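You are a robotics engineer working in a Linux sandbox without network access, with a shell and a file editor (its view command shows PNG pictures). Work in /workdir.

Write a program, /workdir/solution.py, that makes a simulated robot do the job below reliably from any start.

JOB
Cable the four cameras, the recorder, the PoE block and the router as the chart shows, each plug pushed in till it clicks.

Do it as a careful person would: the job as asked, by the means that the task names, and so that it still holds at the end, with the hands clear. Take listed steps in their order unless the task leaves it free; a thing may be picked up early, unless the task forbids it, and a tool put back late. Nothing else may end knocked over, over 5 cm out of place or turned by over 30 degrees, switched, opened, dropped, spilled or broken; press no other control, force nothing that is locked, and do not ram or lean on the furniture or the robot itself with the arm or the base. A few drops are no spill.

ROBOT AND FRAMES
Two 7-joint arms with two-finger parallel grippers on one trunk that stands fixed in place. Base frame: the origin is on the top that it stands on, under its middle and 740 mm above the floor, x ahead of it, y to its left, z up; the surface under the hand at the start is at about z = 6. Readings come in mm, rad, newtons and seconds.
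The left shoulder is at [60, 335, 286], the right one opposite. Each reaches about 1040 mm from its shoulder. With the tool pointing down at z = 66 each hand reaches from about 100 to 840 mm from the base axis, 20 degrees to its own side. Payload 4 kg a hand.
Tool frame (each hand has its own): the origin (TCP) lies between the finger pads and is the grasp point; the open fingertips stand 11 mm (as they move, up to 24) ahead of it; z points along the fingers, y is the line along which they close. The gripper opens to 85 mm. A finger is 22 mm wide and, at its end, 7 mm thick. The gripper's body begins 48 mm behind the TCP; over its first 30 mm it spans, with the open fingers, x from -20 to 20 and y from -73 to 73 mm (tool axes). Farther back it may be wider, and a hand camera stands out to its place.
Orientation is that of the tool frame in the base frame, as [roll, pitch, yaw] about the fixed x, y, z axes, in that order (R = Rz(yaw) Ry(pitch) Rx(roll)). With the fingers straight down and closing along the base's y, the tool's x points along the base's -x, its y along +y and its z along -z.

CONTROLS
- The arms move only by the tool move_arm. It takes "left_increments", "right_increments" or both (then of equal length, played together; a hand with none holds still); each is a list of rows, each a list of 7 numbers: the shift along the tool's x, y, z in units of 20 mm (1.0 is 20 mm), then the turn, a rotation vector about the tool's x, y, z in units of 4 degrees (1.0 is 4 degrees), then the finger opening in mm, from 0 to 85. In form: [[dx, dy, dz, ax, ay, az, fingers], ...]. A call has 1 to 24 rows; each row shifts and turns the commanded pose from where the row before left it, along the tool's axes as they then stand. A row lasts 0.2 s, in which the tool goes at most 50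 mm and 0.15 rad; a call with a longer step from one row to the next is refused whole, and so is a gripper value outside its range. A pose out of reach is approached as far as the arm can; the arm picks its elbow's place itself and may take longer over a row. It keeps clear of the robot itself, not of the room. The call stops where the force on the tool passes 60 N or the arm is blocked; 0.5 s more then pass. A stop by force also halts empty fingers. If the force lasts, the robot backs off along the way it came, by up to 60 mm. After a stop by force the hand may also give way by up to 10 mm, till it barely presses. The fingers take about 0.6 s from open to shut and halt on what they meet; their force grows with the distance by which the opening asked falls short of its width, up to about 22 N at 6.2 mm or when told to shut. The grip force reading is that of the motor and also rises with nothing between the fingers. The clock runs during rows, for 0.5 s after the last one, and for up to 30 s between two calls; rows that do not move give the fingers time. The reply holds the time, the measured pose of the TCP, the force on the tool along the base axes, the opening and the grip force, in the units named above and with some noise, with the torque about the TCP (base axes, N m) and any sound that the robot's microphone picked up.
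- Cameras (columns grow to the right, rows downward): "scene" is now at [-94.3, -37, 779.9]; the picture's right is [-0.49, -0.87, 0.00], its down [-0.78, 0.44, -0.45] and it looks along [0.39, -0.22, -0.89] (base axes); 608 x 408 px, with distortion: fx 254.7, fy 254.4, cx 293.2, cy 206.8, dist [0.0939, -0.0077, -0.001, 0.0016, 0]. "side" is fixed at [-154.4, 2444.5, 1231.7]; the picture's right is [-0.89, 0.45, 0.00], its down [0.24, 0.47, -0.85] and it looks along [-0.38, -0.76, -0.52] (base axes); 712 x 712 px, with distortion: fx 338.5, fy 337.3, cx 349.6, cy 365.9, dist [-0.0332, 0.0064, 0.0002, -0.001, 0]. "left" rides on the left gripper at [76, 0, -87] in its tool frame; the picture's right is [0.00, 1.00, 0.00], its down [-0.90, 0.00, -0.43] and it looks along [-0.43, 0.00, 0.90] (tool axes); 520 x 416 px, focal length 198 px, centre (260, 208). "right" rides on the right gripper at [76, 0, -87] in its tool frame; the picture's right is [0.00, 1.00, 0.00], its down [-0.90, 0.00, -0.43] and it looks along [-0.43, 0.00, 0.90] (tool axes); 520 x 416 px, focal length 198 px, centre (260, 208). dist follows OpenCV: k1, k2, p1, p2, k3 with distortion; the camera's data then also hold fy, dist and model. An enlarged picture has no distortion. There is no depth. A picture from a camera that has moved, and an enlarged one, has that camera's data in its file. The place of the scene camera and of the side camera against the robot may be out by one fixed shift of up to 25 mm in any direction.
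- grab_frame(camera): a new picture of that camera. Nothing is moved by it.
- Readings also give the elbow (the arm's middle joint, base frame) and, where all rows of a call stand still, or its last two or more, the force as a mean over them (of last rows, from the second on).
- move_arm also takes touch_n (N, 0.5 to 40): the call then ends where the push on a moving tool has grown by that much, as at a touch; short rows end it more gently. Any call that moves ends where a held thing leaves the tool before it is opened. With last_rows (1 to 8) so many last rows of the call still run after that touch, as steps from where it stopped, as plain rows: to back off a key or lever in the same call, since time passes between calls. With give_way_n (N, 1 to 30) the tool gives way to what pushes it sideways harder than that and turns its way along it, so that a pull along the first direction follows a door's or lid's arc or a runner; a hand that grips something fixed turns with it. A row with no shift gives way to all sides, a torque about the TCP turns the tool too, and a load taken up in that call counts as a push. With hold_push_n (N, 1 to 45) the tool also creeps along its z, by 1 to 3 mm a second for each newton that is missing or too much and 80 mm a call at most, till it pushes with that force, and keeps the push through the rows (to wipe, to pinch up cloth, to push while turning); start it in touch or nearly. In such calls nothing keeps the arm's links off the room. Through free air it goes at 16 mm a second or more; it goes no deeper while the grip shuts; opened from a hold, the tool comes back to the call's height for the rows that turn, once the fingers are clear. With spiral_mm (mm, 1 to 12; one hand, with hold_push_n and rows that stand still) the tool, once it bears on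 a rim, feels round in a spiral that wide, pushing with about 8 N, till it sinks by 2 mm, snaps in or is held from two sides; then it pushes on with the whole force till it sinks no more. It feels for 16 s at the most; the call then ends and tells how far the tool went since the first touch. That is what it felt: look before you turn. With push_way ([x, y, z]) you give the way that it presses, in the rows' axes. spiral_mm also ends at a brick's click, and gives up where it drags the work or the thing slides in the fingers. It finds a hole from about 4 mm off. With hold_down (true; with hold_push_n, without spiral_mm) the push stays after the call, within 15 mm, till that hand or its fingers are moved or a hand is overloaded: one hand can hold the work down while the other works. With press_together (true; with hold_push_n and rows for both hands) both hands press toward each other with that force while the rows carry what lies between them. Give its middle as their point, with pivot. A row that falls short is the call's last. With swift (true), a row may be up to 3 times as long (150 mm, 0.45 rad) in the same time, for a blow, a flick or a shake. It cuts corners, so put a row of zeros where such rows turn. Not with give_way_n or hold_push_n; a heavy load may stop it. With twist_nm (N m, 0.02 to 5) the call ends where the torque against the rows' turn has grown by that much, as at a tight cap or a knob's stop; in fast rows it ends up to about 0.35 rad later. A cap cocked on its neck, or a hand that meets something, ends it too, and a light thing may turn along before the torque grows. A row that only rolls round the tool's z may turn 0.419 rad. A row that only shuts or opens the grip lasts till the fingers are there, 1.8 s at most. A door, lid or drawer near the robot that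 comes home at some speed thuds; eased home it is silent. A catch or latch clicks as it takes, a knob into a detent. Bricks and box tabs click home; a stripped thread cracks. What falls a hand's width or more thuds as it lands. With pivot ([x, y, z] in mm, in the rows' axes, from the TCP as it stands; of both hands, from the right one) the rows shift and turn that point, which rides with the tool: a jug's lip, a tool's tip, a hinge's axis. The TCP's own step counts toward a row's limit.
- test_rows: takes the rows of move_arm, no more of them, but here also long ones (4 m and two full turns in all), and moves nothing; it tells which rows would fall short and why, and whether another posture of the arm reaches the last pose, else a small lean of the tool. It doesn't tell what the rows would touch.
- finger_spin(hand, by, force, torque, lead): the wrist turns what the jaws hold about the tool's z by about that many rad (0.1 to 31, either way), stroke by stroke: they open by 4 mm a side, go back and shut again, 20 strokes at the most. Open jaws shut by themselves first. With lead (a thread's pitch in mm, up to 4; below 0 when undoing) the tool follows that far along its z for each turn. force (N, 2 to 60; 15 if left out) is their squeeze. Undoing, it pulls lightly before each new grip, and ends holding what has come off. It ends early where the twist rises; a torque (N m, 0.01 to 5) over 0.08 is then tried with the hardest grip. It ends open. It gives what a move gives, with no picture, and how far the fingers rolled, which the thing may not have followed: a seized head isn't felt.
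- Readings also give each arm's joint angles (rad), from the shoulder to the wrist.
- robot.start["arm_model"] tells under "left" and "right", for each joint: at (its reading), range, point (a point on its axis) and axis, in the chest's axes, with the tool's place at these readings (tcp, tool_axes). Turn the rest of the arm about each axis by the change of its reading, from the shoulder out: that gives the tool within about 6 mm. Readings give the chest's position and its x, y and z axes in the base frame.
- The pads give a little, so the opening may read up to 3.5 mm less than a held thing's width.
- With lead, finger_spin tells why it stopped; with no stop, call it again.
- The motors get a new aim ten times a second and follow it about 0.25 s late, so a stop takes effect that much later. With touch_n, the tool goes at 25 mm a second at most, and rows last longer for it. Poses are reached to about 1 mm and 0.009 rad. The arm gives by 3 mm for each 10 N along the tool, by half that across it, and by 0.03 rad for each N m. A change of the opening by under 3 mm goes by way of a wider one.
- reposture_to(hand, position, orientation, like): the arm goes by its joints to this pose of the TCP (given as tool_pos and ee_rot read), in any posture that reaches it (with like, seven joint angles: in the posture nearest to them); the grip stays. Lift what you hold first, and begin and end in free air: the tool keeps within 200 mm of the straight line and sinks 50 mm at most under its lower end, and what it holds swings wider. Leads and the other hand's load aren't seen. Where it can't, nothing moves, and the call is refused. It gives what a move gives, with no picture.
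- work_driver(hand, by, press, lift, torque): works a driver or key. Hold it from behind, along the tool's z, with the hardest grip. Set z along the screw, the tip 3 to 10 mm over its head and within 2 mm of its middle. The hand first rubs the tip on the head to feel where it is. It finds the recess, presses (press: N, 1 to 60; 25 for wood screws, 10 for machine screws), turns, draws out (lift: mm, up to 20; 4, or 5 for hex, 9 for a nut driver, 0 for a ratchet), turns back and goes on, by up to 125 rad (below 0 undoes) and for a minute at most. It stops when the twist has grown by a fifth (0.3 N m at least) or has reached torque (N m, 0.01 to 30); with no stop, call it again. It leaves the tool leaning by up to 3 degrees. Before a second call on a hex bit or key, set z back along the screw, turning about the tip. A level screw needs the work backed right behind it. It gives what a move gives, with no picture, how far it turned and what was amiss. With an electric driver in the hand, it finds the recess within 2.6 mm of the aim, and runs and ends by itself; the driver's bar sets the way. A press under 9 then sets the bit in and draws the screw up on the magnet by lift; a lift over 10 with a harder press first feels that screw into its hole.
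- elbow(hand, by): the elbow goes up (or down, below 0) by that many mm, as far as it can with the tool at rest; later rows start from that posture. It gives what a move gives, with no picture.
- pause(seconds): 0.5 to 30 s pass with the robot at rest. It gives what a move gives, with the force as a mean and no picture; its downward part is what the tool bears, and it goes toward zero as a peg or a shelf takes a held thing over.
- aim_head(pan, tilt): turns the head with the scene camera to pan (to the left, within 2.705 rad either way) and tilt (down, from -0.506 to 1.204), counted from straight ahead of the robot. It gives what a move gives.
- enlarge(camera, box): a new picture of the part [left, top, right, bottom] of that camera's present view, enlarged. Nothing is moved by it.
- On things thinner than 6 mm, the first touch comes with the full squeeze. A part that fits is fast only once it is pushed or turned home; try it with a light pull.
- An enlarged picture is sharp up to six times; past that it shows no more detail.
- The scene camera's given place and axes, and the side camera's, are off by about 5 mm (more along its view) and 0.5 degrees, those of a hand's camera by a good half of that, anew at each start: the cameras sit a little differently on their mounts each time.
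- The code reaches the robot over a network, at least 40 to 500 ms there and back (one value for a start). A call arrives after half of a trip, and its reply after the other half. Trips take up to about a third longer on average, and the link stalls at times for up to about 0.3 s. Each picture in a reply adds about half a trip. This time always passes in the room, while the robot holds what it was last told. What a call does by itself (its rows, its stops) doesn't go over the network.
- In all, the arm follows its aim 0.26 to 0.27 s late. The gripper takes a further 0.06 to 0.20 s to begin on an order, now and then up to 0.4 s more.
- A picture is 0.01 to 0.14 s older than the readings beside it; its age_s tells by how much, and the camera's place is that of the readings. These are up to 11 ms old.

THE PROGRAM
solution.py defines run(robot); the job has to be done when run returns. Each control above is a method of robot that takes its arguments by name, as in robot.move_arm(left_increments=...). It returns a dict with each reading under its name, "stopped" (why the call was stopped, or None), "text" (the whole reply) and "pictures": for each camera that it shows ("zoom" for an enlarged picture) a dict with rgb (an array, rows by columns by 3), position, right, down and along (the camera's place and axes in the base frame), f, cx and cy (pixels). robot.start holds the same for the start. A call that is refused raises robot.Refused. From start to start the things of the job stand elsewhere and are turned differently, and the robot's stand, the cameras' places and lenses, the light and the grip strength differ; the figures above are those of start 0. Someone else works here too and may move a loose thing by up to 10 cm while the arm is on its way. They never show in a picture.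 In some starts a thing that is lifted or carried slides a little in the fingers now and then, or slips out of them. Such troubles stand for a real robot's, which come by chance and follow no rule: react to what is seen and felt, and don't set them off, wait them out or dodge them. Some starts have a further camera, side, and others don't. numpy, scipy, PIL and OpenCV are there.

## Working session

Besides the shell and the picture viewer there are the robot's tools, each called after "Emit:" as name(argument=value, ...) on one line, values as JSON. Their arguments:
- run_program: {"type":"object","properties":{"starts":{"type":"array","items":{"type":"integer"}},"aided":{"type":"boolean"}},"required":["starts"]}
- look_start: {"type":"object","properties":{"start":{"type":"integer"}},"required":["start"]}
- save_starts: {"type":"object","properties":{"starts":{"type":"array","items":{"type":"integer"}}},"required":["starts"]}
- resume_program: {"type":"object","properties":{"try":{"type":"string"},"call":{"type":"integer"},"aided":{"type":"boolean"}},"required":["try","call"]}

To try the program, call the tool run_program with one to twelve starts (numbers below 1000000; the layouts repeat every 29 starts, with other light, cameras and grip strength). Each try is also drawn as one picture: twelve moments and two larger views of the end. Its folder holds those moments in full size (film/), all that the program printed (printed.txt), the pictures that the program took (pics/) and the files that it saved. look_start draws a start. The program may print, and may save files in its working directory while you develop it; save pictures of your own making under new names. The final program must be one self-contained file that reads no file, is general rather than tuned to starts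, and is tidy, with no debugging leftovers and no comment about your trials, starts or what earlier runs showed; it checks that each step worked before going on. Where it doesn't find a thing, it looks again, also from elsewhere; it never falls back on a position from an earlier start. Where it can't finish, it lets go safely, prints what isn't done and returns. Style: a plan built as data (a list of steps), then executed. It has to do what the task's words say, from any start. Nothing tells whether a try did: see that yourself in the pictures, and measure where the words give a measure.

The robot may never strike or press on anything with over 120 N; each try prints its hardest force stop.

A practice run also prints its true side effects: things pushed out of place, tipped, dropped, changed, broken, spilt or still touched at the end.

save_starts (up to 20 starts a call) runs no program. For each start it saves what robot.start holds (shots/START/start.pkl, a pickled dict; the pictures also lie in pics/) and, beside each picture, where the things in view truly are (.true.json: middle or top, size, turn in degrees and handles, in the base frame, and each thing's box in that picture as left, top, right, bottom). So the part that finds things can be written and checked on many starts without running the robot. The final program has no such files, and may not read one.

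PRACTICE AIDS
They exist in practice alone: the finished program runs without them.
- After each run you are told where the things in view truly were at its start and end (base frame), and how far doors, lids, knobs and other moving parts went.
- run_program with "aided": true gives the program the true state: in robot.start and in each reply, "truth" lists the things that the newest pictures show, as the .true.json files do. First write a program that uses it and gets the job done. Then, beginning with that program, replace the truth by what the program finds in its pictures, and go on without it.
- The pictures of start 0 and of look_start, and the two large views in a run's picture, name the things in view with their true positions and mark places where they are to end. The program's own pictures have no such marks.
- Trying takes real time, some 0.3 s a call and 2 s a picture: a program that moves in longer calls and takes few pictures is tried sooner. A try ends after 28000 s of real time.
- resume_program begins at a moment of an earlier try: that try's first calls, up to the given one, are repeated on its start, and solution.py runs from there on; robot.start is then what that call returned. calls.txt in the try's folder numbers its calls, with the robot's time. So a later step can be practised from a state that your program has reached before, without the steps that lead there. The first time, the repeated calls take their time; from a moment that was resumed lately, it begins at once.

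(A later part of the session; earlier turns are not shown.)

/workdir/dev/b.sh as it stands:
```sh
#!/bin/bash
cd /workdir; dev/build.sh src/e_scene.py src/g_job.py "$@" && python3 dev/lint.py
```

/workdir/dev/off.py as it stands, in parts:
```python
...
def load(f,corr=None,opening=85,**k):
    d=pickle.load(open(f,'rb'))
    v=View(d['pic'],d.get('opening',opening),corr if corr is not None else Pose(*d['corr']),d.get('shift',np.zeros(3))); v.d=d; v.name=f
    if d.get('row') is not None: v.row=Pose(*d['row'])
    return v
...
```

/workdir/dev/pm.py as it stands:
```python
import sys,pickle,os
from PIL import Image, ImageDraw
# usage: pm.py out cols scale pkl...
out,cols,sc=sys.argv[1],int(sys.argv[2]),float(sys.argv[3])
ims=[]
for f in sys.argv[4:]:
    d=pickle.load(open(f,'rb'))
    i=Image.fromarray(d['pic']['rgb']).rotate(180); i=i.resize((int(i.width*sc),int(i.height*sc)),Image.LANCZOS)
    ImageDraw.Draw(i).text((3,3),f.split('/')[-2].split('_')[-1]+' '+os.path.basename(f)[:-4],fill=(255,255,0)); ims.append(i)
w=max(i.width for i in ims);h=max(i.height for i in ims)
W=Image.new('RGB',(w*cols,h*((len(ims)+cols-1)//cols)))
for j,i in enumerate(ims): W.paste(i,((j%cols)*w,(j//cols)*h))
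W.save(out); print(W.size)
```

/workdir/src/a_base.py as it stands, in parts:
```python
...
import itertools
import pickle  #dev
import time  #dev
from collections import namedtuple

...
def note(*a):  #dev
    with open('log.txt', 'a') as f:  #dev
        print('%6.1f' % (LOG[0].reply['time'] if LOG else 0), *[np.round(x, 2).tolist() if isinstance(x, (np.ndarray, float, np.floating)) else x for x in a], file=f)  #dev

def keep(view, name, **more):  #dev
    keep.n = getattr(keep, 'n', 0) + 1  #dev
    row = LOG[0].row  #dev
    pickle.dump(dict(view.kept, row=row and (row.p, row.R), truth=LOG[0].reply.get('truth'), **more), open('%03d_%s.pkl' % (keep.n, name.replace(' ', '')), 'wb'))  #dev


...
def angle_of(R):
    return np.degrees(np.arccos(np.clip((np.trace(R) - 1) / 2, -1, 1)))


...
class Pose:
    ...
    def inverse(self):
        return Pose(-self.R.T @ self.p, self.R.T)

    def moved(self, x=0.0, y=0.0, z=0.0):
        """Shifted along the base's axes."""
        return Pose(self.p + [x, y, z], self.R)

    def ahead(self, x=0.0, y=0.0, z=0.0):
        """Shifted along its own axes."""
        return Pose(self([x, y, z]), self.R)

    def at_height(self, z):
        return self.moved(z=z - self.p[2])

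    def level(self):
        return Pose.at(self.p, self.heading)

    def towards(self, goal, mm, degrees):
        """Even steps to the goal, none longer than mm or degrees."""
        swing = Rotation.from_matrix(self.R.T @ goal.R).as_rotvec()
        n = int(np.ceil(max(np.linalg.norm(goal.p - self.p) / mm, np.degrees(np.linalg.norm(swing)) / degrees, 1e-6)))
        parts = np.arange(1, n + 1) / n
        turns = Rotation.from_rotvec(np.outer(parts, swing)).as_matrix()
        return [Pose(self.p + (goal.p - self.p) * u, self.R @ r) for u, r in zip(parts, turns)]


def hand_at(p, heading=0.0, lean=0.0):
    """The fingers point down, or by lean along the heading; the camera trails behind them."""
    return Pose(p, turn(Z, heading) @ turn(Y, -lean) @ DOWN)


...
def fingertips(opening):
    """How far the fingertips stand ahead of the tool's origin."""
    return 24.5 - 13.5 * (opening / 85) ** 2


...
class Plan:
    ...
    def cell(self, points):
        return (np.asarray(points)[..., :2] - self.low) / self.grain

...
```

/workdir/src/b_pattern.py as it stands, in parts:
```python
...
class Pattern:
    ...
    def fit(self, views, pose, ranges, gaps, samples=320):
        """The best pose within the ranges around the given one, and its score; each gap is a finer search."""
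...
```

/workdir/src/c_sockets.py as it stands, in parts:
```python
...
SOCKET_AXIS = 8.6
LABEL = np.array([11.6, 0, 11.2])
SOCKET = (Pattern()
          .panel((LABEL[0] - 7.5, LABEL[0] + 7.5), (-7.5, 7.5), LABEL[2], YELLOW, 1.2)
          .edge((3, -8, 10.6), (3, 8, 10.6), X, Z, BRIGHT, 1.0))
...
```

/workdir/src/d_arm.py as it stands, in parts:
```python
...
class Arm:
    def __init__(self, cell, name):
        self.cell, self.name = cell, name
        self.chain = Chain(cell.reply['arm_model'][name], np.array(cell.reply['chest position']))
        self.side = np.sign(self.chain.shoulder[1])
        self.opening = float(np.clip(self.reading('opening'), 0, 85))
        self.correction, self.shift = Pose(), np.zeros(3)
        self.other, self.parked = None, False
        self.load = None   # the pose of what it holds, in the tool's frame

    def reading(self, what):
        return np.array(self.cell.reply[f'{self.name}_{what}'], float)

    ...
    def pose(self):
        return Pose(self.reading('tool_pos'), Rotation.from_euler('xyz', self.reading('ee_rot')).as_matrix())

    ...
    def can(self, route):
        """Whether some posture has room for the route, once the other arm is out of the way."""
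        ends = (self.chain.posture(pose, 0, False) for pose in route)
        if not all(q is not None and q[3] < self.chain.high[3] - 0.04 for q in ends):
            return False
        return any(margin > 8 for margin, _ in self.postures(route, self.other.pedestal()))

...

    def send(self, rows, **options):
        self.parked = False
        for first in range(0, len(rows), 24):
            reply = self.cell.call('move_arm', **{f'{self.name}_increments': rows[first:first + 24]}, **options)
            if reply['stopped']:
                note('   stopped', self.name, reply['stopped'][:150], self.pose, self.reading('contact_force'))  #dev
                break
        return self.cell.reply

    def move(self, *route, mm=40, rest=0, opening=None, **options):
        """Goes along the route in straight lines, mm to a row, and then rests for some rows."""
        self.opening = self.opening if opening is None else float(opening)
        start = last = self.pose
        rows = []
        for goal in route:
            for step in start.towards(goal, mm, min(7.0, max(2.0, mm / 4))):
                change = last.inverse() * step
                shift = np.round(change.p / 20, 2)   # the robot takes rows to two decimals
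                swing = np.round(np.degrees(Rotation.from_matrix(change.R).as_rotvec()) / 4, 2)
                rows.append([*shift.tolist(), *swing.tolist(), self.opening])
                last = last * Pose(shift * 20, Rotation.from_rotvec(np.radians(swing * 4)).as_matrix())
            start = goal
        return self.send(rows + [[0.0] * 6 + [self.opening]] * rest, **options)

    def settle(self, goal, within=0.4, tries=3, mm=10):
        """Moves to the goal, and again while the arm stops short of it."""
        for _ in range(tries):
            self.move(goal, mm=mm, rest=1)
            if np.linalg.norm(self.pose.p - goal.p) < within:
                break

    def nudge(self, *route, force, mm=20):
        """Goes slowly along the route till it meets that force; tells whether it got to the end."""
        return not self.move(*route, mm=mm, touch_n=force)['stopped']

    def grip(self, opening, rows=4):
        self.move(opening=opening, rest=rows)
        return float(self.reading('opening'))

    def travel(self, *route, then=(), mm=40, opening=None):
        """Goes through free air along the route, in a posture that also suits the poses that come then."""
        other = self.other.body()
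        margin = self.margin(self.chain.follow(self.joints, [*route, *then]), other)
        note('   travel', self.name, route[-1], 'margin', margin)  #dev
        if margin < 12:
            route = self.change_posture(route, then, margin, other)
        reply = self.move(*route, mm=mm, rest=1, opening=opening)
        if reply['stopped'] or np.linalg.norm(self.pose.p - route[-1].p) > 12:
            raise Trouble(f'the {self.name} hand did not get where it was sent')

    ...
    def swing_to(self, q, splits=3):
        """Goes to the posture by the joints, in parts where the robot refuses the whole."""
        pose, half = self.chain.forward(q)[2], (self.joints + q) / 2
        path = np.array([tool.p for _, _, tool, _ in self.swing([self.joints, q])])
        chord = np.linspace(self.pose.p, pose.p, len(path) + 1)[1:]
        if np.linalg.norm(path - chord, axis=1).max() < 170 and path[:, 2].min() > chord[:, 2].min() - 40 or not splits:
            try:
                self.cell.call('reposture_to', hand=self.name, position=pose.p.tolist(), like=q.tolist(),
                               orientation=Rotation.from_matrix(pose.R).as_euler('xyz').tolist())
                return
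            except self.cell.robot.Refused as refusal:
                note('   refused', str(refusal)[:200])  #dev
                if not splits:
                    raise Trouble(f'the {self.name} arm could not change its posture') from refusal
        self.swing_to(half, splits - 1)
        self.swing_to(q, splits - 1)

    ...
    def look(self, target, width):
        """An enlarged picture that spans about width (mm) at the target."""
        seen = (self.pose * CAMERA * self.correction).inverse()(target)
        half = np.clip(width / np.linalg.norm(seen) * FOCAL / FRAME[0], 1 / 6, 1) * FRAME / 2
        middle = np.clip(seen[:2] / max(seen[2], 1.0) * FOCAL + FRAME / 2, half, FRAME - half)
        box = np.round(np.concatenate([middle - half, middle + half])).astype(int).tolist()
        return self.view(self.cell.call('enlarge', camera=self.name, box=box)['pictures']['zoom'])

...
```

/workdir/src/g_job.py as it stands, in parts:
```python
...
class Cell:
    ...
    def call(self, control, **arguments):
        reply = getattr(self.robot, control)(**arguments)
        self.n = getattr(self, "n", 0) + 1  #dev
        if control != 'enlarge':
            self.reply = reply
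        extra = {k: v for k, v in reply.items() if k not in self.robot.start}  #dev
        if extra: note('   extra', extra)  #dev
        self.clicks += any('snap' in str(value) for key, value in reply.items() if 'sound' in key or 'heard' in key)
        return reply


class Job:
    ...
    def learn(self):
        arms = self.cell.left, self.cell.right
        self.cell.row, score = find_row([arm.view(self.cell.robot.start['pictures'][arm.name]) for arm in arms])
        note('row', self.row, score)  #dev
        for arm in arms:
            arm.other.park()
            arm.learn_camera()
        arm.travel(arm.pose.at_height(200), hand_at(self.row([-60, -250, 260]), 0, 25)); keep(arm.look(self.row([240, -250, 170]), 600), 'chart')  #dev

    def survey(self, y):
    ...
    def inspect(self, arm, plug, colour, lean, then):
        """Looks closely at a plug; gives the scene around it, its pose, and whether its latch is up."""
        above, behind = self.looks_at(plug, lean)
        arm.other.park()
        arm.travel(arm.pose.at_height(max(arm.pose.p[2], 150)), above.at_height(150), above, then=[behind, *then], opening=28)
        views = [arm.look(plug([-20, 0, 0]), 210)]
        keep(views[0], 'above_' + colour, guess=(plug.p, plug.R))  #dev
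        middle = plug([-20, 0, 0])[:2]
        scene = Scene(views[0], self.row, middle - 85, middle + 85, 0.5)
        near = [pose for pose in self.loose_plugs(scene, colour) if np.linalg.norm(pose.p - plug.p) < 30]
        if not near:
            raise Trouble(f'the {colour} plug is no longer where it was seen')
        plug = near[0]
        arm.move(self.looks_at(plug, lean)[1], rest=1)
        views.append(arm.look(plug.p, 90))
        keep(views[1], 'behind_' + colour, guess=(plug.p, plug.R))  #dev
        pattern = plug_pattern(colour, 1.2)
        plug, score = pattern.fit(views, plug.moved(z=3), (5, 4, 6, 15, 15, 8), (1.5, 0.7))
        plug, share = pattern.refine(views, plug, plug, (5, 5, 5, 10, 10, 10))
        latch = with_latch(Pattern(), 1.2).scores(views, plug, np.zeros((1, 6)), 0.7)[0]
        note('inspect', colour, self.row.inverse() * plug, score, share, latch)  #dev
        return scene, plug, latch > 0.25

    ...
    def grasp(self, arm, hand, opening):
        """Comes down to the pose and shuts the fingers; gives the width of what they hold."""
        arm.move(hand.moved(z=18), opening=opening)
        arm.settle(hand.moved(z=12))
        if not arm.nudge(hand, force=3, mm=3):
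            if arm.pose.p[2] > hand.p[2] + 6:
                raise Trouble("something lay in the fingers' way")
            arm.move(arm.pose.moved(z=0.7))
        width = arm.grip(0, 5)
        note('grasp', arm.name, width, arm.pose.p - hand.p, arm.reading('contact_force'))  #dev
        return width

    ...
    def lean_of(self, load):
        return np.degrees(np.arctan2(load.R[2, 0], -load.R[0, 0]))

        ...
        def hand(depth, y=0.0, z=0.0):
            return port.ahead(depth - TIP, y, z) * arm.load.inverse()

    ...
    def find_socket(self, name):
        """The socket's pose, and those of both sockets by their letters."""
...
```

View /workdir/v/b.png

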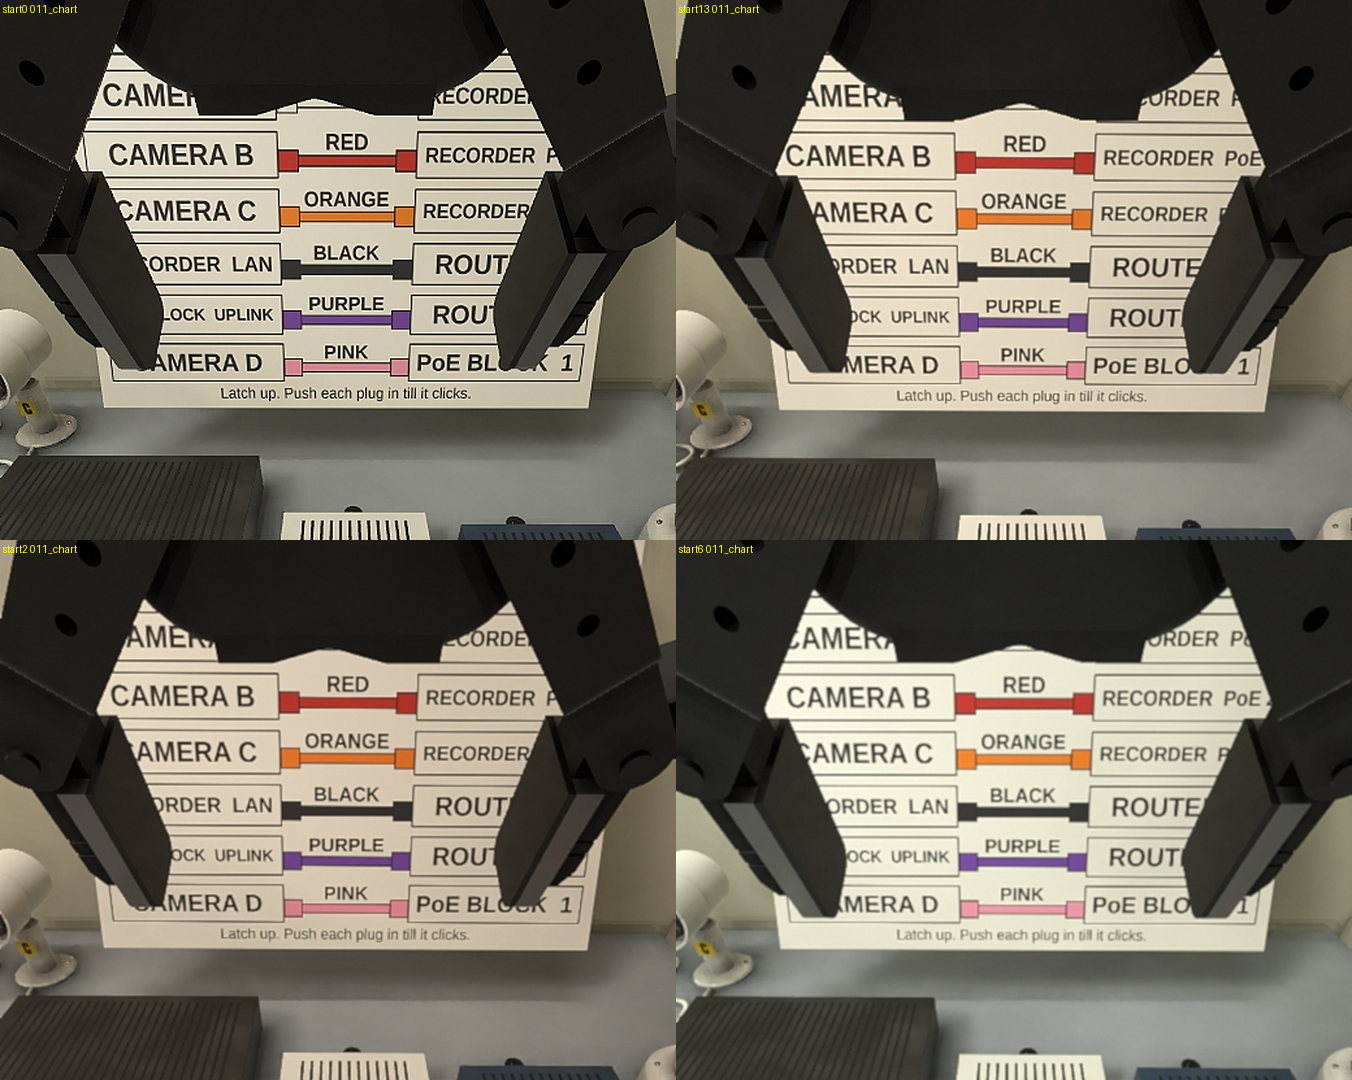

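```bash
cd /workdir && for s in 2 6 13 0; do echo "== $s"; grep -n "socket\|STEP.*camera [BC]\|letter" runs/013_start$s/log.txt | grep -v letter | cut -c1-130 | head -34; done
```

```text
== 2
86:  83.3 STEP red camera B call 42
90:  87.8 socket <29.8 63.3 8.6 | -1.8 -0.0 0.0> 0.79
92:  87.8 socket <102.3 83.2 8.6 | 3.8 -0.0 0.0> 0.78
97:  90.9 socket near <102.1 83.3 8.9 | 4.6 0.9 1.7> 0.8 lean 15
112: 114.6 socket <29.0 63.9 8.6 | -0.0 -0.0 0.0> 0.79
114: 114.6 socket <34.5 99.3 8.6 | -7.0 -0.0 0.0> 0.78
119: 117.4 socket near <35.0 98.9 8.9 | -7.8 -2.5 -1.5> 0.81 lean 15
129: 127.8 STEP red camera B call 67
133: 130.2 socket <28.3 58.9 8.6 | 1.1 -0.0 0.0> 0.79
135: 130.2 socket <34.7 99.2 8.6 | -7.2 -0.0 0.0> 0.78
140: 132.9 socket near <35.1 98.9 8.6 | -7.4 -2.2 -0.8> 0.81 lean 15
217: 229.8 STEP orange camera C call 114
223: 237.3 socket <27.7 54.4 8.6 | 3.8 -0.0 0.0> 0.79
225: 237.3 socket <34.8 99.2 8.6 | -7.0 -0.0 0.0> 0.78
230: 240.0 socket near <27.5 54.4 8.8 | 3.8 1.0 1.0> 0.81 lean 15
246: 261.1 socket <28.5 75.3 8.6 | -6.3 -0.0 0.0> 0.78
248: 261.1 socket <36.1 99.6 8.6 | -7.8 -0.0 0.0> 0.78
253: 263.8 socket near <28.4 75.0 7.9 | -6.5 0.5 -0.1> 0.81 lean 15
263: 273.8 STEP orange camera C call 140
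267: 276.0 socket <28.2 74.6 8.6 | -6.1 -0.0 0.0> 0.79
269: 276.0 socket <35.7 98.8 8.6 | -7.7 -0.0 0.0> 0.78
274: 278.7 socket near <28.3 74.9 8.4 | -6.6 0.3 -0.2> 0.81 lean 15
== 6
128: 120.7 STEP red camera B call 55
134: 130.7 socket <3.9 128.2 8.9 | 4.5 -0.0 0.0> 0.72
136: 130.7 socket <114.0 80.4 8.9 | 4.8 -0.0 0.0> 0.75
141: 133.5 socket near <3.8 128.1 9.1 | 4.1 0.3 -1.1> 0.77 lean 15
157: 154.5 socket <13.5 84.7 8.9 | 22.2 -0.0 0.0> 0.74
159: 154.5 socket <113.9 80.6 8.9 | 4.8 -0.0 0.0> 0.75
164: 157.5 socket near <13.2 84.9 9.4 | 22.7 1.3 1.8> 0.78 lean 15
179: 177.5 socket <12.9 86.5 8.9 | 21.5 -0.0 0.0> 0.74
181: 177.5 socket <114.0 80.6 8.9 | 4.8 -0.0 0.0> 0.75
186: 180.6 socket near <12.7 86.6 9.3 | 21.4 0.9 0.4> 0.78 lean 15
202: 201.1 socket <12.3 87.8 8.9 | 21.1 -0.0 0.0> 0.74
204: 201.1 socket <114.0 80.6 8.9 | 4.8 -0.0 0.0> 0.75
209: 204.0 socket near <12.0 87.9 9.3 | 20.9 1.2 0.3> 0.79 lean 15
222: 222.2 TROUBLE the socket of camera B could not be drawn forward
225: 225.7 STEP red camera B call 116
229: 227.8 socket <13.5 84.6 8.9 | 22.2 -0.0 0.0> 0.74
231: 227.8 socket <114.1 80.7 8.9 | 4.9 -0.0 0.0> 0.75
236: 230.7 socket near <13.3 84.5 8.8 | 22.6 0.9 0.4> 0.78 lean 15
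251: 251.3 socket <12.2 86.2 8.9 | 21.2 -0.0 0.0> 0.74
253: 251.3 socket <113.8 80.4 8.9 | 4.8 -0.0 0.0> 0.75
258: 254.3 socket near <11.9 86.3 9.2 | 21.3 1.3 0.4> 0.78 lean 15
274: 274.5 socket <13.5 82.8 8.9 | 22.3 -0.0 0.0> 0.74
276: 274.5 socket <114.0 80.6 8.9 | 4.5 -0.0 0.0> 0.75
281: 277.4 socket near <13.3 82.9 9.4 | 22.4 1.2 0.4> 0.79 lean 15
297: 297.9 socket <13.0 85.4 8.9 | 21.8 -0.0 0.0> 0.74
299: 297.9 socket <114.2 80.7 8.9 | 4.9 -0.0 0.0> 0.75
304: 300.9 socket near <12.8 85.3 9.4 | 22.3 1.3 0.7> 0.79 lean 15
317: 318.9 TROUBLE the socket of camera B could not be drawn forward
420: 451.3 STEP orange camera C call 239
424: 454.0 socket <12.0 86.6 8.9 | 20.5 -0.0 0.0> 0.74
426: 454.0 socket <113.9 80.6 8.9 | 4.8 -0.0 0.0> 0.75
431: 456.5 socket near <113.4 80.8 9.6 | 5.4 1.5 1.7> 0.79 lean 15
447: 478.4 socket <13.0 86.4 8.9 | 21.8 -0.0 0.0> 0.74
449: 478.4 socket <55.4 96.4 8.9 | 10.0 -0.0 0.0> 0.76
== 13
204: 243.6 STEP orange camera C call 108
210: 251.0 socket <98.2 85.7 7.6 | 2.5 -0.0 0.0> 0.79
212: 251.0 socket <145.8 89.3 7.6 | 0.1 -0.0 0.0> 0.78
217: 254.2 socket near <144.4 89.6 10.0 | 0.5 2.3 1.4> 0.81 lean 15
232: 277.7 socket <49.3 33.4 7.6 | 67.4 -0.0 0.0> 0.79
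234: 277.7 socket <62.6 70.6 7.6 | 25.6 -0.0 0.0> 0.8
239: 280.9 socket near <65.7 69.7 10.7 | 27.4 -14.6 -14.3> 0.81 lean 15
254: 301.1 socket <13.1 90.9 7.6 | 11.2 -0.0 0.0> 0.81
256: 301.1 socket <72.0 81.4 7.6 | 37.2 -0.0 0.0> 0.78
261: 304.6 socket near <72.1 79.1 11.9 | 35.4 3.0 -14.9> 0.81 lean 15
277: 325.9 socket <12.0 99.3 7.6 | 9.1 -0.0 0.0> 0.8
279: 325.9 socket <46.1 89.3 7.6 | 26.0 -0.0 0.0> 0.78
284: 329.3 socket near <46.5 86.4 12.0 | 26.4 3.1 -15.0> 0.79 lean 15
299: 348.9 TROUBLE the socket of camera C could not be drawn forward
302: 352.6 STEP orange camera C call 164
306: 354.8 socket <10.9 104.4 7.6 | 7.1 -0.0 0.0> 0.8
308: 354.8 socket <41.9 92.3 7.6 | 22.0 -0.0 0.0> 0.77
313: 357.9 socket near <42.1 89.4 12.0 | 22.2 3.3 -15.0> 0.79 lean 15
322: 366.9 TROUBLE the socket of camera C was not gripped
325: 371.5 STEP red camera B call 176
329: 373.9 socket <10.3 108.0 7.6 | 4.4 -0.0 0.0> 0.81
331: 373.9 socket <43.1 95.8 7.6 | 19.9 -0.0 0.0> 0.77
336: 376.9 socket near <9.9 110.5 10.9 | 4.8 1.6 14.6> 0.82 lean 15
352: 398.4 socket <17.5 71.0 7.6 | 18.1 -0.0 0.0> 0.81
354: 398.4 socket <50.1 106.5 7.6 | 23.4 -0.0 0.0> 0.63
359: 401.6 socket near <17.1 73.4 9.7 | 18.7 -2.0 12.1> 0.82 lean 15
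373: 422.4 socket <16.7 73.3 7.6 | 15.0 -0.0 0.0> 0.81
375: 422.4 socket <52.7 111.0 7.6 | 22.4 -0.0 0.0> 0.62
438: 507.2 STEP red camera B call 244
444: 515.3 socket <16.9 73.4 7.6 | 15.0 -0.0 0.0> 0.81
446: 515.3 socket <52.8 111.3 7.6 | 21.9 -0.0 0.0> 0.62
451: 518.5 socket near <16.5 75.6 9.7 | 15.1 -1.6 10.6> 0.82 lean 15
465: 537.6 socket <17.2 72.1 7.6 | 14.9 -0.0 0.0> 0.81
467: 537.6 socket <54.5 114.6 7.6 | 20.3 -0.0 0.0> 0.61
== 0
224: 236.3 STEP red camera B call 118
230: 243.8 socket <112.3 80.0 8.6 | 0.2 -0.0 0.0> 0.76
237: 249.3 socket <13.9 130.6 8.6 | -6.7 -0.0 0.0> 0.76
239: 249.3 socket <112.5 79.8 8.6 | 0.5 -0.0 0.0> 0.75
244: 252.6 socket near <13.7 131.0 8.9 | -6.5 1.2 1.1> 0.79 lean 15
260: 276.1 socket <16.0 85.3 8.6 | 14.1 -0.0 0.0> 0.75
262: 276.1 socket <112.5 80.1 8.6 | 0.1 -0.0 0.0> 0.77
427: 505.0 STEP red camera B call 238
433: 513.4 socket <16.1 85.2 8.6 | 14.4 -0.0 0.0> 0.75
435: 513.4 socket <112.5 80.0 8.6 | 0.1 -0.0 0.0> 0.77
911:1113.9 STEP orange camera C call 529
917:1122.5 socket <15.9 85.2 8.6 | 14.2 -0.0 0.0> 0.72
919:1122.5 socket <112.3 80.1 8.6 | 0.2 -0.0 0.0> 0.76
924:1125.6 socket near <111.5 80.2 10.3 | 0.3 2.0 0.0> 0.79 lean 15
940:1149.8 socket <17.6 83.6 8.6 | 14.0 -0.0 0.0> 0.72
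942:1149.8 socket <52.8 115.7 8.6 | -3.5 -0.0 0.0> 0.71
947:1152.9 socket near <52.4 114.2 10.8 | -5.2 -0.3 -9.5> 0.77 lean 15
965:1176.0 socket <20.1 75.5 8.6 | 17.7 -0.0 0.0> 0.72
967:1176.0 socket <51.5 114.2 8.6 | -3.1 -0.0 0.0> 0.71
972:1179.3 socket near <51.2 112.5 10.4 | -4.4 -0.2 -9.5> 0.77 lean 15
989:1201.1 socket <21.3 68.1 8.6 | 23.4 -0.0 0.0> 0.72
991:1201.1 socket <43.0 100.2 8.6 | 5.0 -0.0 0.0> 0.71
996:1204.2 socket near <42.8 98.4 11.4 | 3.5 0.0 -11.5> 0.76 lean 15
1006:1215.5 STEP orange camera C call 584
1010:1217.8 socket <21.6 66.9 8.6 | 23.2 -0.0 0.0> 0.72
1012:1217.8 socket <43.0 99.9 8.6 | 5.2 -0.0 0.0> 0.7
1017:1220.9 socket near <42.8 98.4 11.2 | 3.8 0.2 -9.5> 0.76 lean 15
```

```bash
cd /workdir && grep -h "stopped" runs/013_start*/log.txt | cut -c8-90 | sed 's/row [0-9]*/row N/' | sort | uniq -c | sort -rn | head; grep -n -B6 -A3 "stopped.*\(60\|blocked\|passed\)" runs/013_start2/log.txt | grep -v extra | cut -c1-260 | grep -B6 -A3 -v "changed by as much" | tail -30
```

```text
     53    stopped right stopped in row N (right hand): the force on the tool changed by as
     49    stopped left stopped in row N (left hand): the force on the tool changed by as m
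     17    stopped left stopped in row N (left hand): the force on the tool changed by as 
     16    stopped right stopped in row N (right hand): the force on the tool changed by a
     14    extra {"left joints allow a turn about the tool's z of": [1.92, -6.283], 'stoppe
     12    extra {"left joints allow a turn about the tool's z of": [1.745, -6.283], 'stopp
      9    extra {"left joints allow a turn about the tool's z of": [1.571, -6.283], 'stopp
      8    extra {"right joints allow a turn about the tool's z of": [2.793, -4.538], 'stop
      8    extra {"right joints allow a turn about the tool's z of": [2.094, -5.061], 'stop
      7    extra {"right joints allow a turn about the tool's z of": [2.443, -4.712], 'stop
354: 370.7    stopped right stopped in row 1 (right hand): the force on the tool passed its limit at 60 N (the readings are from after the stop); the commanded pose is now the me <315.8 -106.4 34.5 | -126.8 5.2 179.9> [-0.2, -0.2, -0.1]
355- 370.7 grasp right 4.2 [-1.95, -1.61, 3.15] [-0.2, -0.2, -0.1]
```

```bash
cd /workdir && python3 dev/pm.py v/a.png 4 0.75 $(ls runs/013_start13/*sockets.pkl | head -8) $(ls runs/013_start2/*sockets.pkl | head -2) $(ls runs/013_start6/*sockets.pkl | tail -2); sed -n 340,356p runs/013_start2/log.txt | grep -v extra | cut -c1-200
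```

```text
(1560, 936)
 360.9 inspect purple <-91.7 -150.9 6.0 | 53.3 7.3 2.2> 0.62 0.52 0.67
 360.9    cover 28 [np.float32(104.65712), np.float32(22.76734)]
 360.9    cover 23 [np.float32(83.17764), np.float32(16.930172)]
 360.9    cover 19 [np.float32(67.975975), np.float32(16.930172)]
 360.9 RELAY direct True upright True opening None
 360.9 relay 13 21 to <-68.0 -246.0 5.0 | 0.0 -0.0 0.0>
 360.9    travel right <317.7 -104.8 76.4 | -126.7 5.0 180.0> margin 39.96
 370.7    stopped right stopped in row 1 (right hand): the force on the tool passed its limit at 60 N (the readings are from after the stop); the commanded pose is now the me <315.8 -106.4 34.5 | -126
 370.7 grasp right 4.2 [-1.95, -1.61, 3.15] [-0.2, -0.2, -0.1]
```

View /workdir/v/a.png

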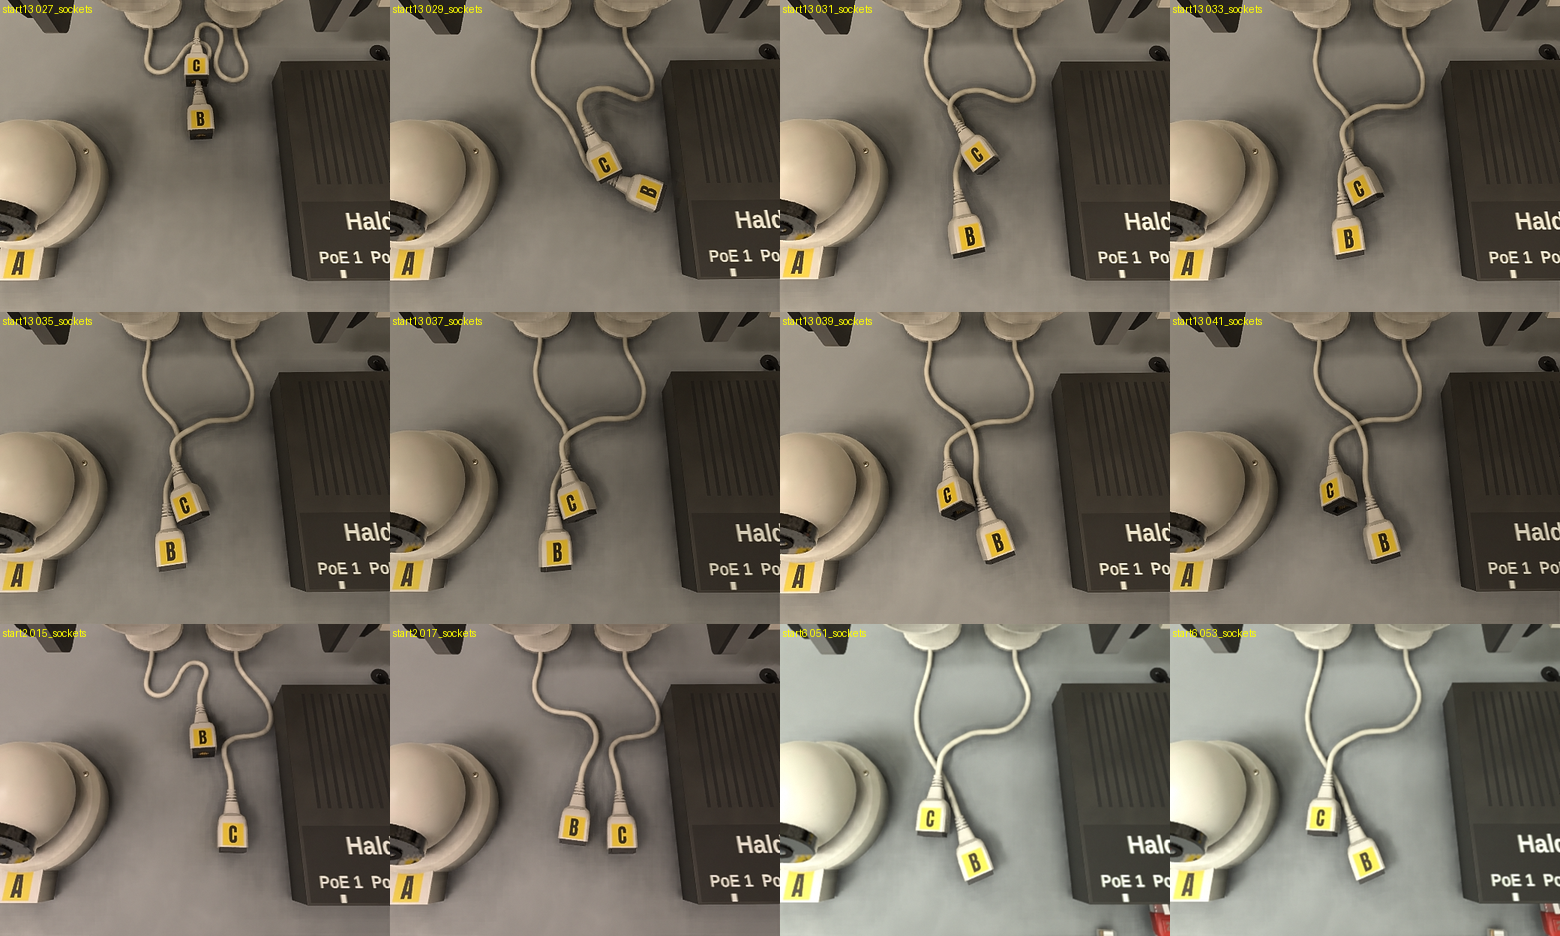

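```bash
cd /workdir && grep -h -o "stopped in row[^']*" runs/01[3-6]_start*/log.txt | sed 's/[0-9]\+/N/g' | cut -c1-420 | awk '{print length($0), $0}' | sort -rn | cut -c1-430 | uniq | head -4; cat src/y_dev.py src/z_exp.py; cat dev/build.sh; tail -5 runs/013_start0/calls.txt | cut -c1-300; python3 - <<'E'
import json,glob
d=json.load(open('shots/0/pics/000_left.true.json')) if glob.glob('shots/0/pics/000_left.true.json') else None
print(str(d)[:1500])
E
```

```text
198 stopped in row N (right hand): the force on the tool passed its limit at N N (the readings are from after the stop); the commanded pose is now the me <N.N -N.N N.N | -N.N N.N N.N> [-N.N, -N.N, -N.N]
124 stopped in row N (right hand): the force on the tool changed by as much as was asked; the commanded pose now lies on the row
123 stopped in row N (left hand): the force on the tool changed by as much as was asked; the commanded pose now lies on the row
29 stopped in row N (right hand)

class Cell:
    def __init__(self, robot):
        self.robot, self.reply, self.row = robot, robot.start, None
        LOG[:]=[self]
        self.left, self.right = Arm(self,'left'), Arm(self,'right')
        self.left.other, self.right.other = self.right, self.left
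    def call(self, control, **a):
        reply = getattr(self.robot, control)(**a)
        if control!='enlarge': self.reply = reply
        return reply

def run(robot):
    c=Cell(robot); R=c.right; R.opening=0
    port=Pose([414.9405844407915, -312.92110590751804, 16.20821072255999],np.array([[0.999999695452567, -0.0007804452403460254, 0.0], [0.0007804452403460254, 0.999999695452567, 0.0], [0.0, 0.0, 1.0]])); load=Pose([-6.050652410738337, -0.39331736077115664, 23.6492553469107],np.array([[-0.9953785699656039, 0.010460099044928546, -0.0954572615425339], [0.010747571001354901, 0.9999391233349423, -0.0024978674340427713], [0.09542532248203445, -0.003512257410484437, -0.995430395294961]]))
    def hand(d,y=0,z=0): return port.ahead(d-TIP,y,z)*load.inverse()
    def show(t):
        print(t,port.inverse()*R.pose*load*Pose((TIP,0,0)),R.reading('contact_force'),c.reply['time'],c.reply.get('heard'),c.reply['stopped'])
    way=np.round(R.pose.R.T@port.R[:,0],3).tolist()
    tip=lambda: (port.inverse()*R.pose*load)([TIP,0,0])
    R.move(hand(-4),rest=1)
    def shift(d,**k): c.call('move_arm',right_increments=[[*np.round(R.pose.R.T@np.array(d,float)/20,2).tolist(),0,0,0,0]],**k)
    at=np.array([0,0.])
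    for y,z in [(0,0),(0,0),(0.6,0),(1,0),(1.4,0),(-0.6,0),(-1,0),(-1.4,0),(0,0.6),(0,1),(0,1.6),(0,-0.6),(0,-1),(0,-1.6),(0,2.2),(0,-2.2),(0.6,0.6),(-0.6,-0.6),(0,0)]:
        shift([-3.5-tip()[0],y-at[0],z-at[1]]); at=np.array([y,z]); a=tip()
        R.move(rest=2,hold_push_n=4,push_way=way); b=tip()
        print((y,z),np.round(a,1),'->',np.round(b,1),R.reading('contact_force'),c.reply.get('heard'))
        if c.reply.get('heard'): break
#!/bin/bash
# usage: build.sh [main parts...]
cd /workdir; cat src/a_base.py src/b_pattern.py src/c_things.py src/c_plugs.py src/c_sockets.py src/d_arm.py "$@" > solution.py; python3 -m py_compile solution.py
811 1673.1 s enlarge
812 1677.9 s move_arm
813 1682.2 s move_arm
814 1682.5 s enlarge
815 1687.4 s move_arm
{'time_s': 0.0, 'things': [{'name': 'white patch lead', 'centre': [246.0, 79.0, 3.0], 'corners': [[201.0, 112.0, 3.0], [203.0, 44.0, 3.0], [322.0, 36.0, 5.0], [320.0, 128.0, 5.0]], 'top_z': 5.0, 'box': [166, 0, 245, 86]}, {'name': 'first white patch plug', 'centre': [341.0, 128.0, 5.0], 'size': [13.0, 10.0, 45.0], 'yaw': -88.0, 'tilt': 90, 'foot_top_z': [0.0, 10.0], 'box': [240, 83, 249, 117]}, {'name': 'second white patch plug', 'centre': [344.0, 36.0, 5.0], 'size': [13.0, 10.0, 45.0], 'yaw': -88.0, 'tilt': 90, 'foot_top_z': [0.0, 10.0], 'box': [179, 86, 192, 119]}, {'name': 'red patch lead', 'centre': [193.0, -157.0, 4.0], 'corners': [[144.0, -184.0, 3.0], [260.0, -212.0, 10.0], [274.0, -124.0, 5.0], [154.0, -116.0, 3.0]], 'top_z': 10.0, 'box': [50, 0, 62, 45]}, {'name': 'first red patch plug', 'centre': [294.0, -128.0, 5.0], 'size': [13.0, 10.0, 45.0], 'yaw': -100.0, 'tilt': 90, 'foot_top_z': [0.0, 10.0], 'box': [55, 44, 72, 83]}, {'name': 'second red patch plug', 'centre': [281.0, -215.0, 12.0], 'size': [13.0, 10.0, 45.0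], 'yaw': -98.0, 'tilt': 94, 'foot_top_z': [5.0, 19.0]}, {'name': 'orange patch lead', 'centre': [152.0, 144.0, 5.0], 'corners': [[106.0, 174.0, 3.0], [111.0, 106.0, 4.0], [230.0, 104.0, 6.0], [223.0, 197.0, 5.0]], 'top_z': 8.0}, {'name': 'first orange patch plug', 'centre': [245.0, 199.0, 5.0], 'size': [13.0, 10.0, 45.0], 'yaw': -84.0, 'tilt': 90, 'foot_top_z': [0.0, 10.0], 'box': [290, 0, 301, 40]}, {'name': 'second orange patch plug', 'centre': [252.0, 
```

```bash
cd /workdir
python3 - <<'E'
import re
s=open('src/d_arm.py').read()
a=s.index("    def send(self, rows"); b=s.index("    def grip(self, opening")
new='''    def move(self, *route, mm=40, rest=0, opening=None, **options):
        """Goes along the route in straight lines, mm to a row, and rests for some rows; tells if nothing stopped it."""
        self.opening, self.parked = self.opening if opening is None else float(opening), False
        poses, rows, stopped = [self.aim], [], None
        for start, goal in zip((self.aim, *route), route):
            for step in start.towards(goal, mm, min(7.0, max(2.0, mm / 4))):
                change = poses[-1].inverse() * step
                shift = np.round(change.p / 20, 2)   # the robot takes rows to two decimals
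                swing = np.round(np.degrees(Rotation.from_matrix(change.R).as_rotvec()) / 4, 2)
                rows.append([*shift.tolist(), *swing.tolist(), self.opening])
                poses.append(poses[-1] * Pose(shift * 20, Rotation.from_rotvec(np.radians(swing * 4)).as_matrix()))
        rows += [[0.0] * 6 + [self.opening]] * rest
        for first in range(0, len(rows), 24):
            stopped = self.cell.call('move_arm', **{f'{self.name}_increments': rows[first:first + 24]}, **options)['stopped']
            if stopped:
                note('   stopped', self.name, re.sub('.*hand.: ', '', stopped)[:60], self.pose, self.reading('contact_force'))  #dev
                break
        self.aim = poses[-1]
        if stopped:
            row = re.search(r'row (\\d+)', stopped)
            row = first + int(row[1]) if row else len(poses)
            touched = 'asked' in stopped and row < len(poses)
            self.aim = poses[row - 1].nearest_towards(poses[row], self.pose) if touched else self.pose
        if route:
            off = self.aim.inverse() * self.pose
            self.aim = self.aim.between(self.pose, 0.2 if np.linalg.norm(off.p) < 2.5 and angle_of(off.R) < 1.5 else 1)
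        return not stopped

    def nudge(self, *route, force, mm=20):
        """Goes slowly along the route till it meets that force; tells whether it got to the end."""
        return self.move(*route, mm=mm, touch_n=force)

'''
s=s[:a]+new+s[b:]
s=s.replace("""        reply = self.move(*route, mm=mm, rest=1, opening=opening)
        if reply['stopped'] or np""","""        if not self.move(*route, mm=mm, rest=1, opening=opening) or np""")
s=s.replace("""as_euler('xyz').tolist())
                return""","""as_euler('xyz').tolist())
                self.aim = self.pose
                return""")
s=s.replace("""        self.load = None   # the pose of what it holds, in the tool's frame
""","""        self.load = None       # the pose of what it holds, in the tool's frame
        self.aim = self.pose   # the commanded pose; the hand lands a little off it, anew with each move
""")
open('src/d_arm.py','w').write(s)
s=open('src/a_base.py').read()
s=s.replace("import pickle  #dev\n","import pickle  #dev\nimport re\n")
s=s.replace('''    def towards(self, goal, mm, degrees):
        """Even steps to the goal, none longer than mm or degrees."""
        swing = Rotation.from_matrix(self.R.T @ goal.R).as_rotvec()
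''','''    def between(self, goal, part):
        swing = Rotation.from_matrix(self.R.T @ goal.R).as_rotvec()
        return Pose(self.p + (goal.p - self.p) * part, self.R @ Rotation.from_rotvec(swing * part).as_matrix())

    def nearest_towards(self, goal, pose):
        """The pose on the line to the goal that is nearest to the given one."""
        way = goal.p - self.p
        return self.between(goal, (pose.p - self.p) @ way / max(way @ way, 1e-6))

    def towards(self, goal, mm, degrees):
        """Even steps to the goal, none longer than mm or degrees."""
        swing = Rotation.from_matrix(self.R.T @ goal.R).as_rotvec()
''')
open('src/a_base.py','w').write(s)
s=open('src/g_job.py').read()
a=s.index("        extra = {k"); b=s.index("        return reply\n")
s=s[:a]+"        self.clicks += 'snap' in str(reply.get('heard'))\n"+s[b:]
s=s.replace("arm.settle(","arm.move(")
s=s.replace("""        arm.travel(arm.pose.at_height(200), hand_at(self.row([-60, -250, 260]), 0, 25)); keep(arm.look(self.row([240, -250, 170]), 600), 'chart')  #dev
""","")
open('src/g_job.py','w').write(s)
E
cat > src/z_exp.py <<'E'

def run(robot):
    job=Job(robot); job.learn(); c=job.cell; L,R=c.left,c.right; row=job.row
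    R.travel(R.pose.at_height(200), hand_at(row([-80, -250, 200]), 0, 38)); keep(R.look(row([240, -250, 170]), 600), 'chart')
    view,sockets=job.find_socket('camera C'); socket=sockets['C']
    def hold(lean): return hand_at((12,0,14-SOCKET_AXIS),0,lean).ahead(z=6.5-fingertips(21))
    goal=row*Pose((8,80,SOCKET_AXIS))
    for lean in (10,15,25,32):
        route=[p*hold(lean) for p in (socket.moved(z=45),socket,socket.moved(z=35),goal.moved(z=30),goal)]+[goal*hold(-40)]
        ok=L.can(route); note('can',lean,ok)
        if ok: break
    L.travel(route[0].at_height(150),route[0],then=route[1:],opening=34)
    views=[view,L.look(socket(LABEL),90)]
    socket,score=SOCKET.fit(views,socket,(6,4,8,15,15,10),(1.5,0.8)); note('near',row.inverse()*socket,score)
    socket=socket.level().at_height(max(socket.p[2],SOCKET_AXIS))
    w=job.grasp(L,socket*hold(lean),32)
    L.nudge(*route[2:4],force=10)
    keep(L.look(goal.p,220),'over')
    L.nudge(route[4].moved(z=-1),force=3,mm=3); note('down',route[4].inverse()*L.pose,L.reading('contact_force'))
    R.travel(R.pose.at_height(250),hand_at(row([15,-45,110]),90,40),opening=85)
    def shot(n):
        keep(R.look(goal([15,0,5]),90),'side_'+n,hand=(L.pose.p,L.pose.R)); keep(L.look(goal([10,0,5]),90),'own_'+n)
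        note(n,goal.inverse()*L.pose,L.reading('contact_force'),L.reading('ft_torque'),L.reading('opening'),L.reading('grasp_force'))
    shot('down')
    L.grip(w-1.2,4); shot('loose')
    base=L.aim*hold(lean).inverse()
    for a in (-10,-30,-40,-30):
        l0=job.lean_of((base.inverse()*L.aim).inverse())
        ok=L.nudge(*[base*hold(x) for x in np.linspace(l0,a,6)[1:]],force=12,mm=12); note('turn',l0,a,ok); shot('a%d'%a)
    L.nudge(L.aim.moved(z=-2.5),force=3,mm=1); shot('pressed')
    L.grip(0,4); L.move(L.aim.moved(z=14)); shot('lifted')
E
dev/b.sh src/z_exp.py
```

```text
undefined set()
unused defs {'cast', 'viewpoint'}
unknown self/arm attrs set()
unused globals set()
```

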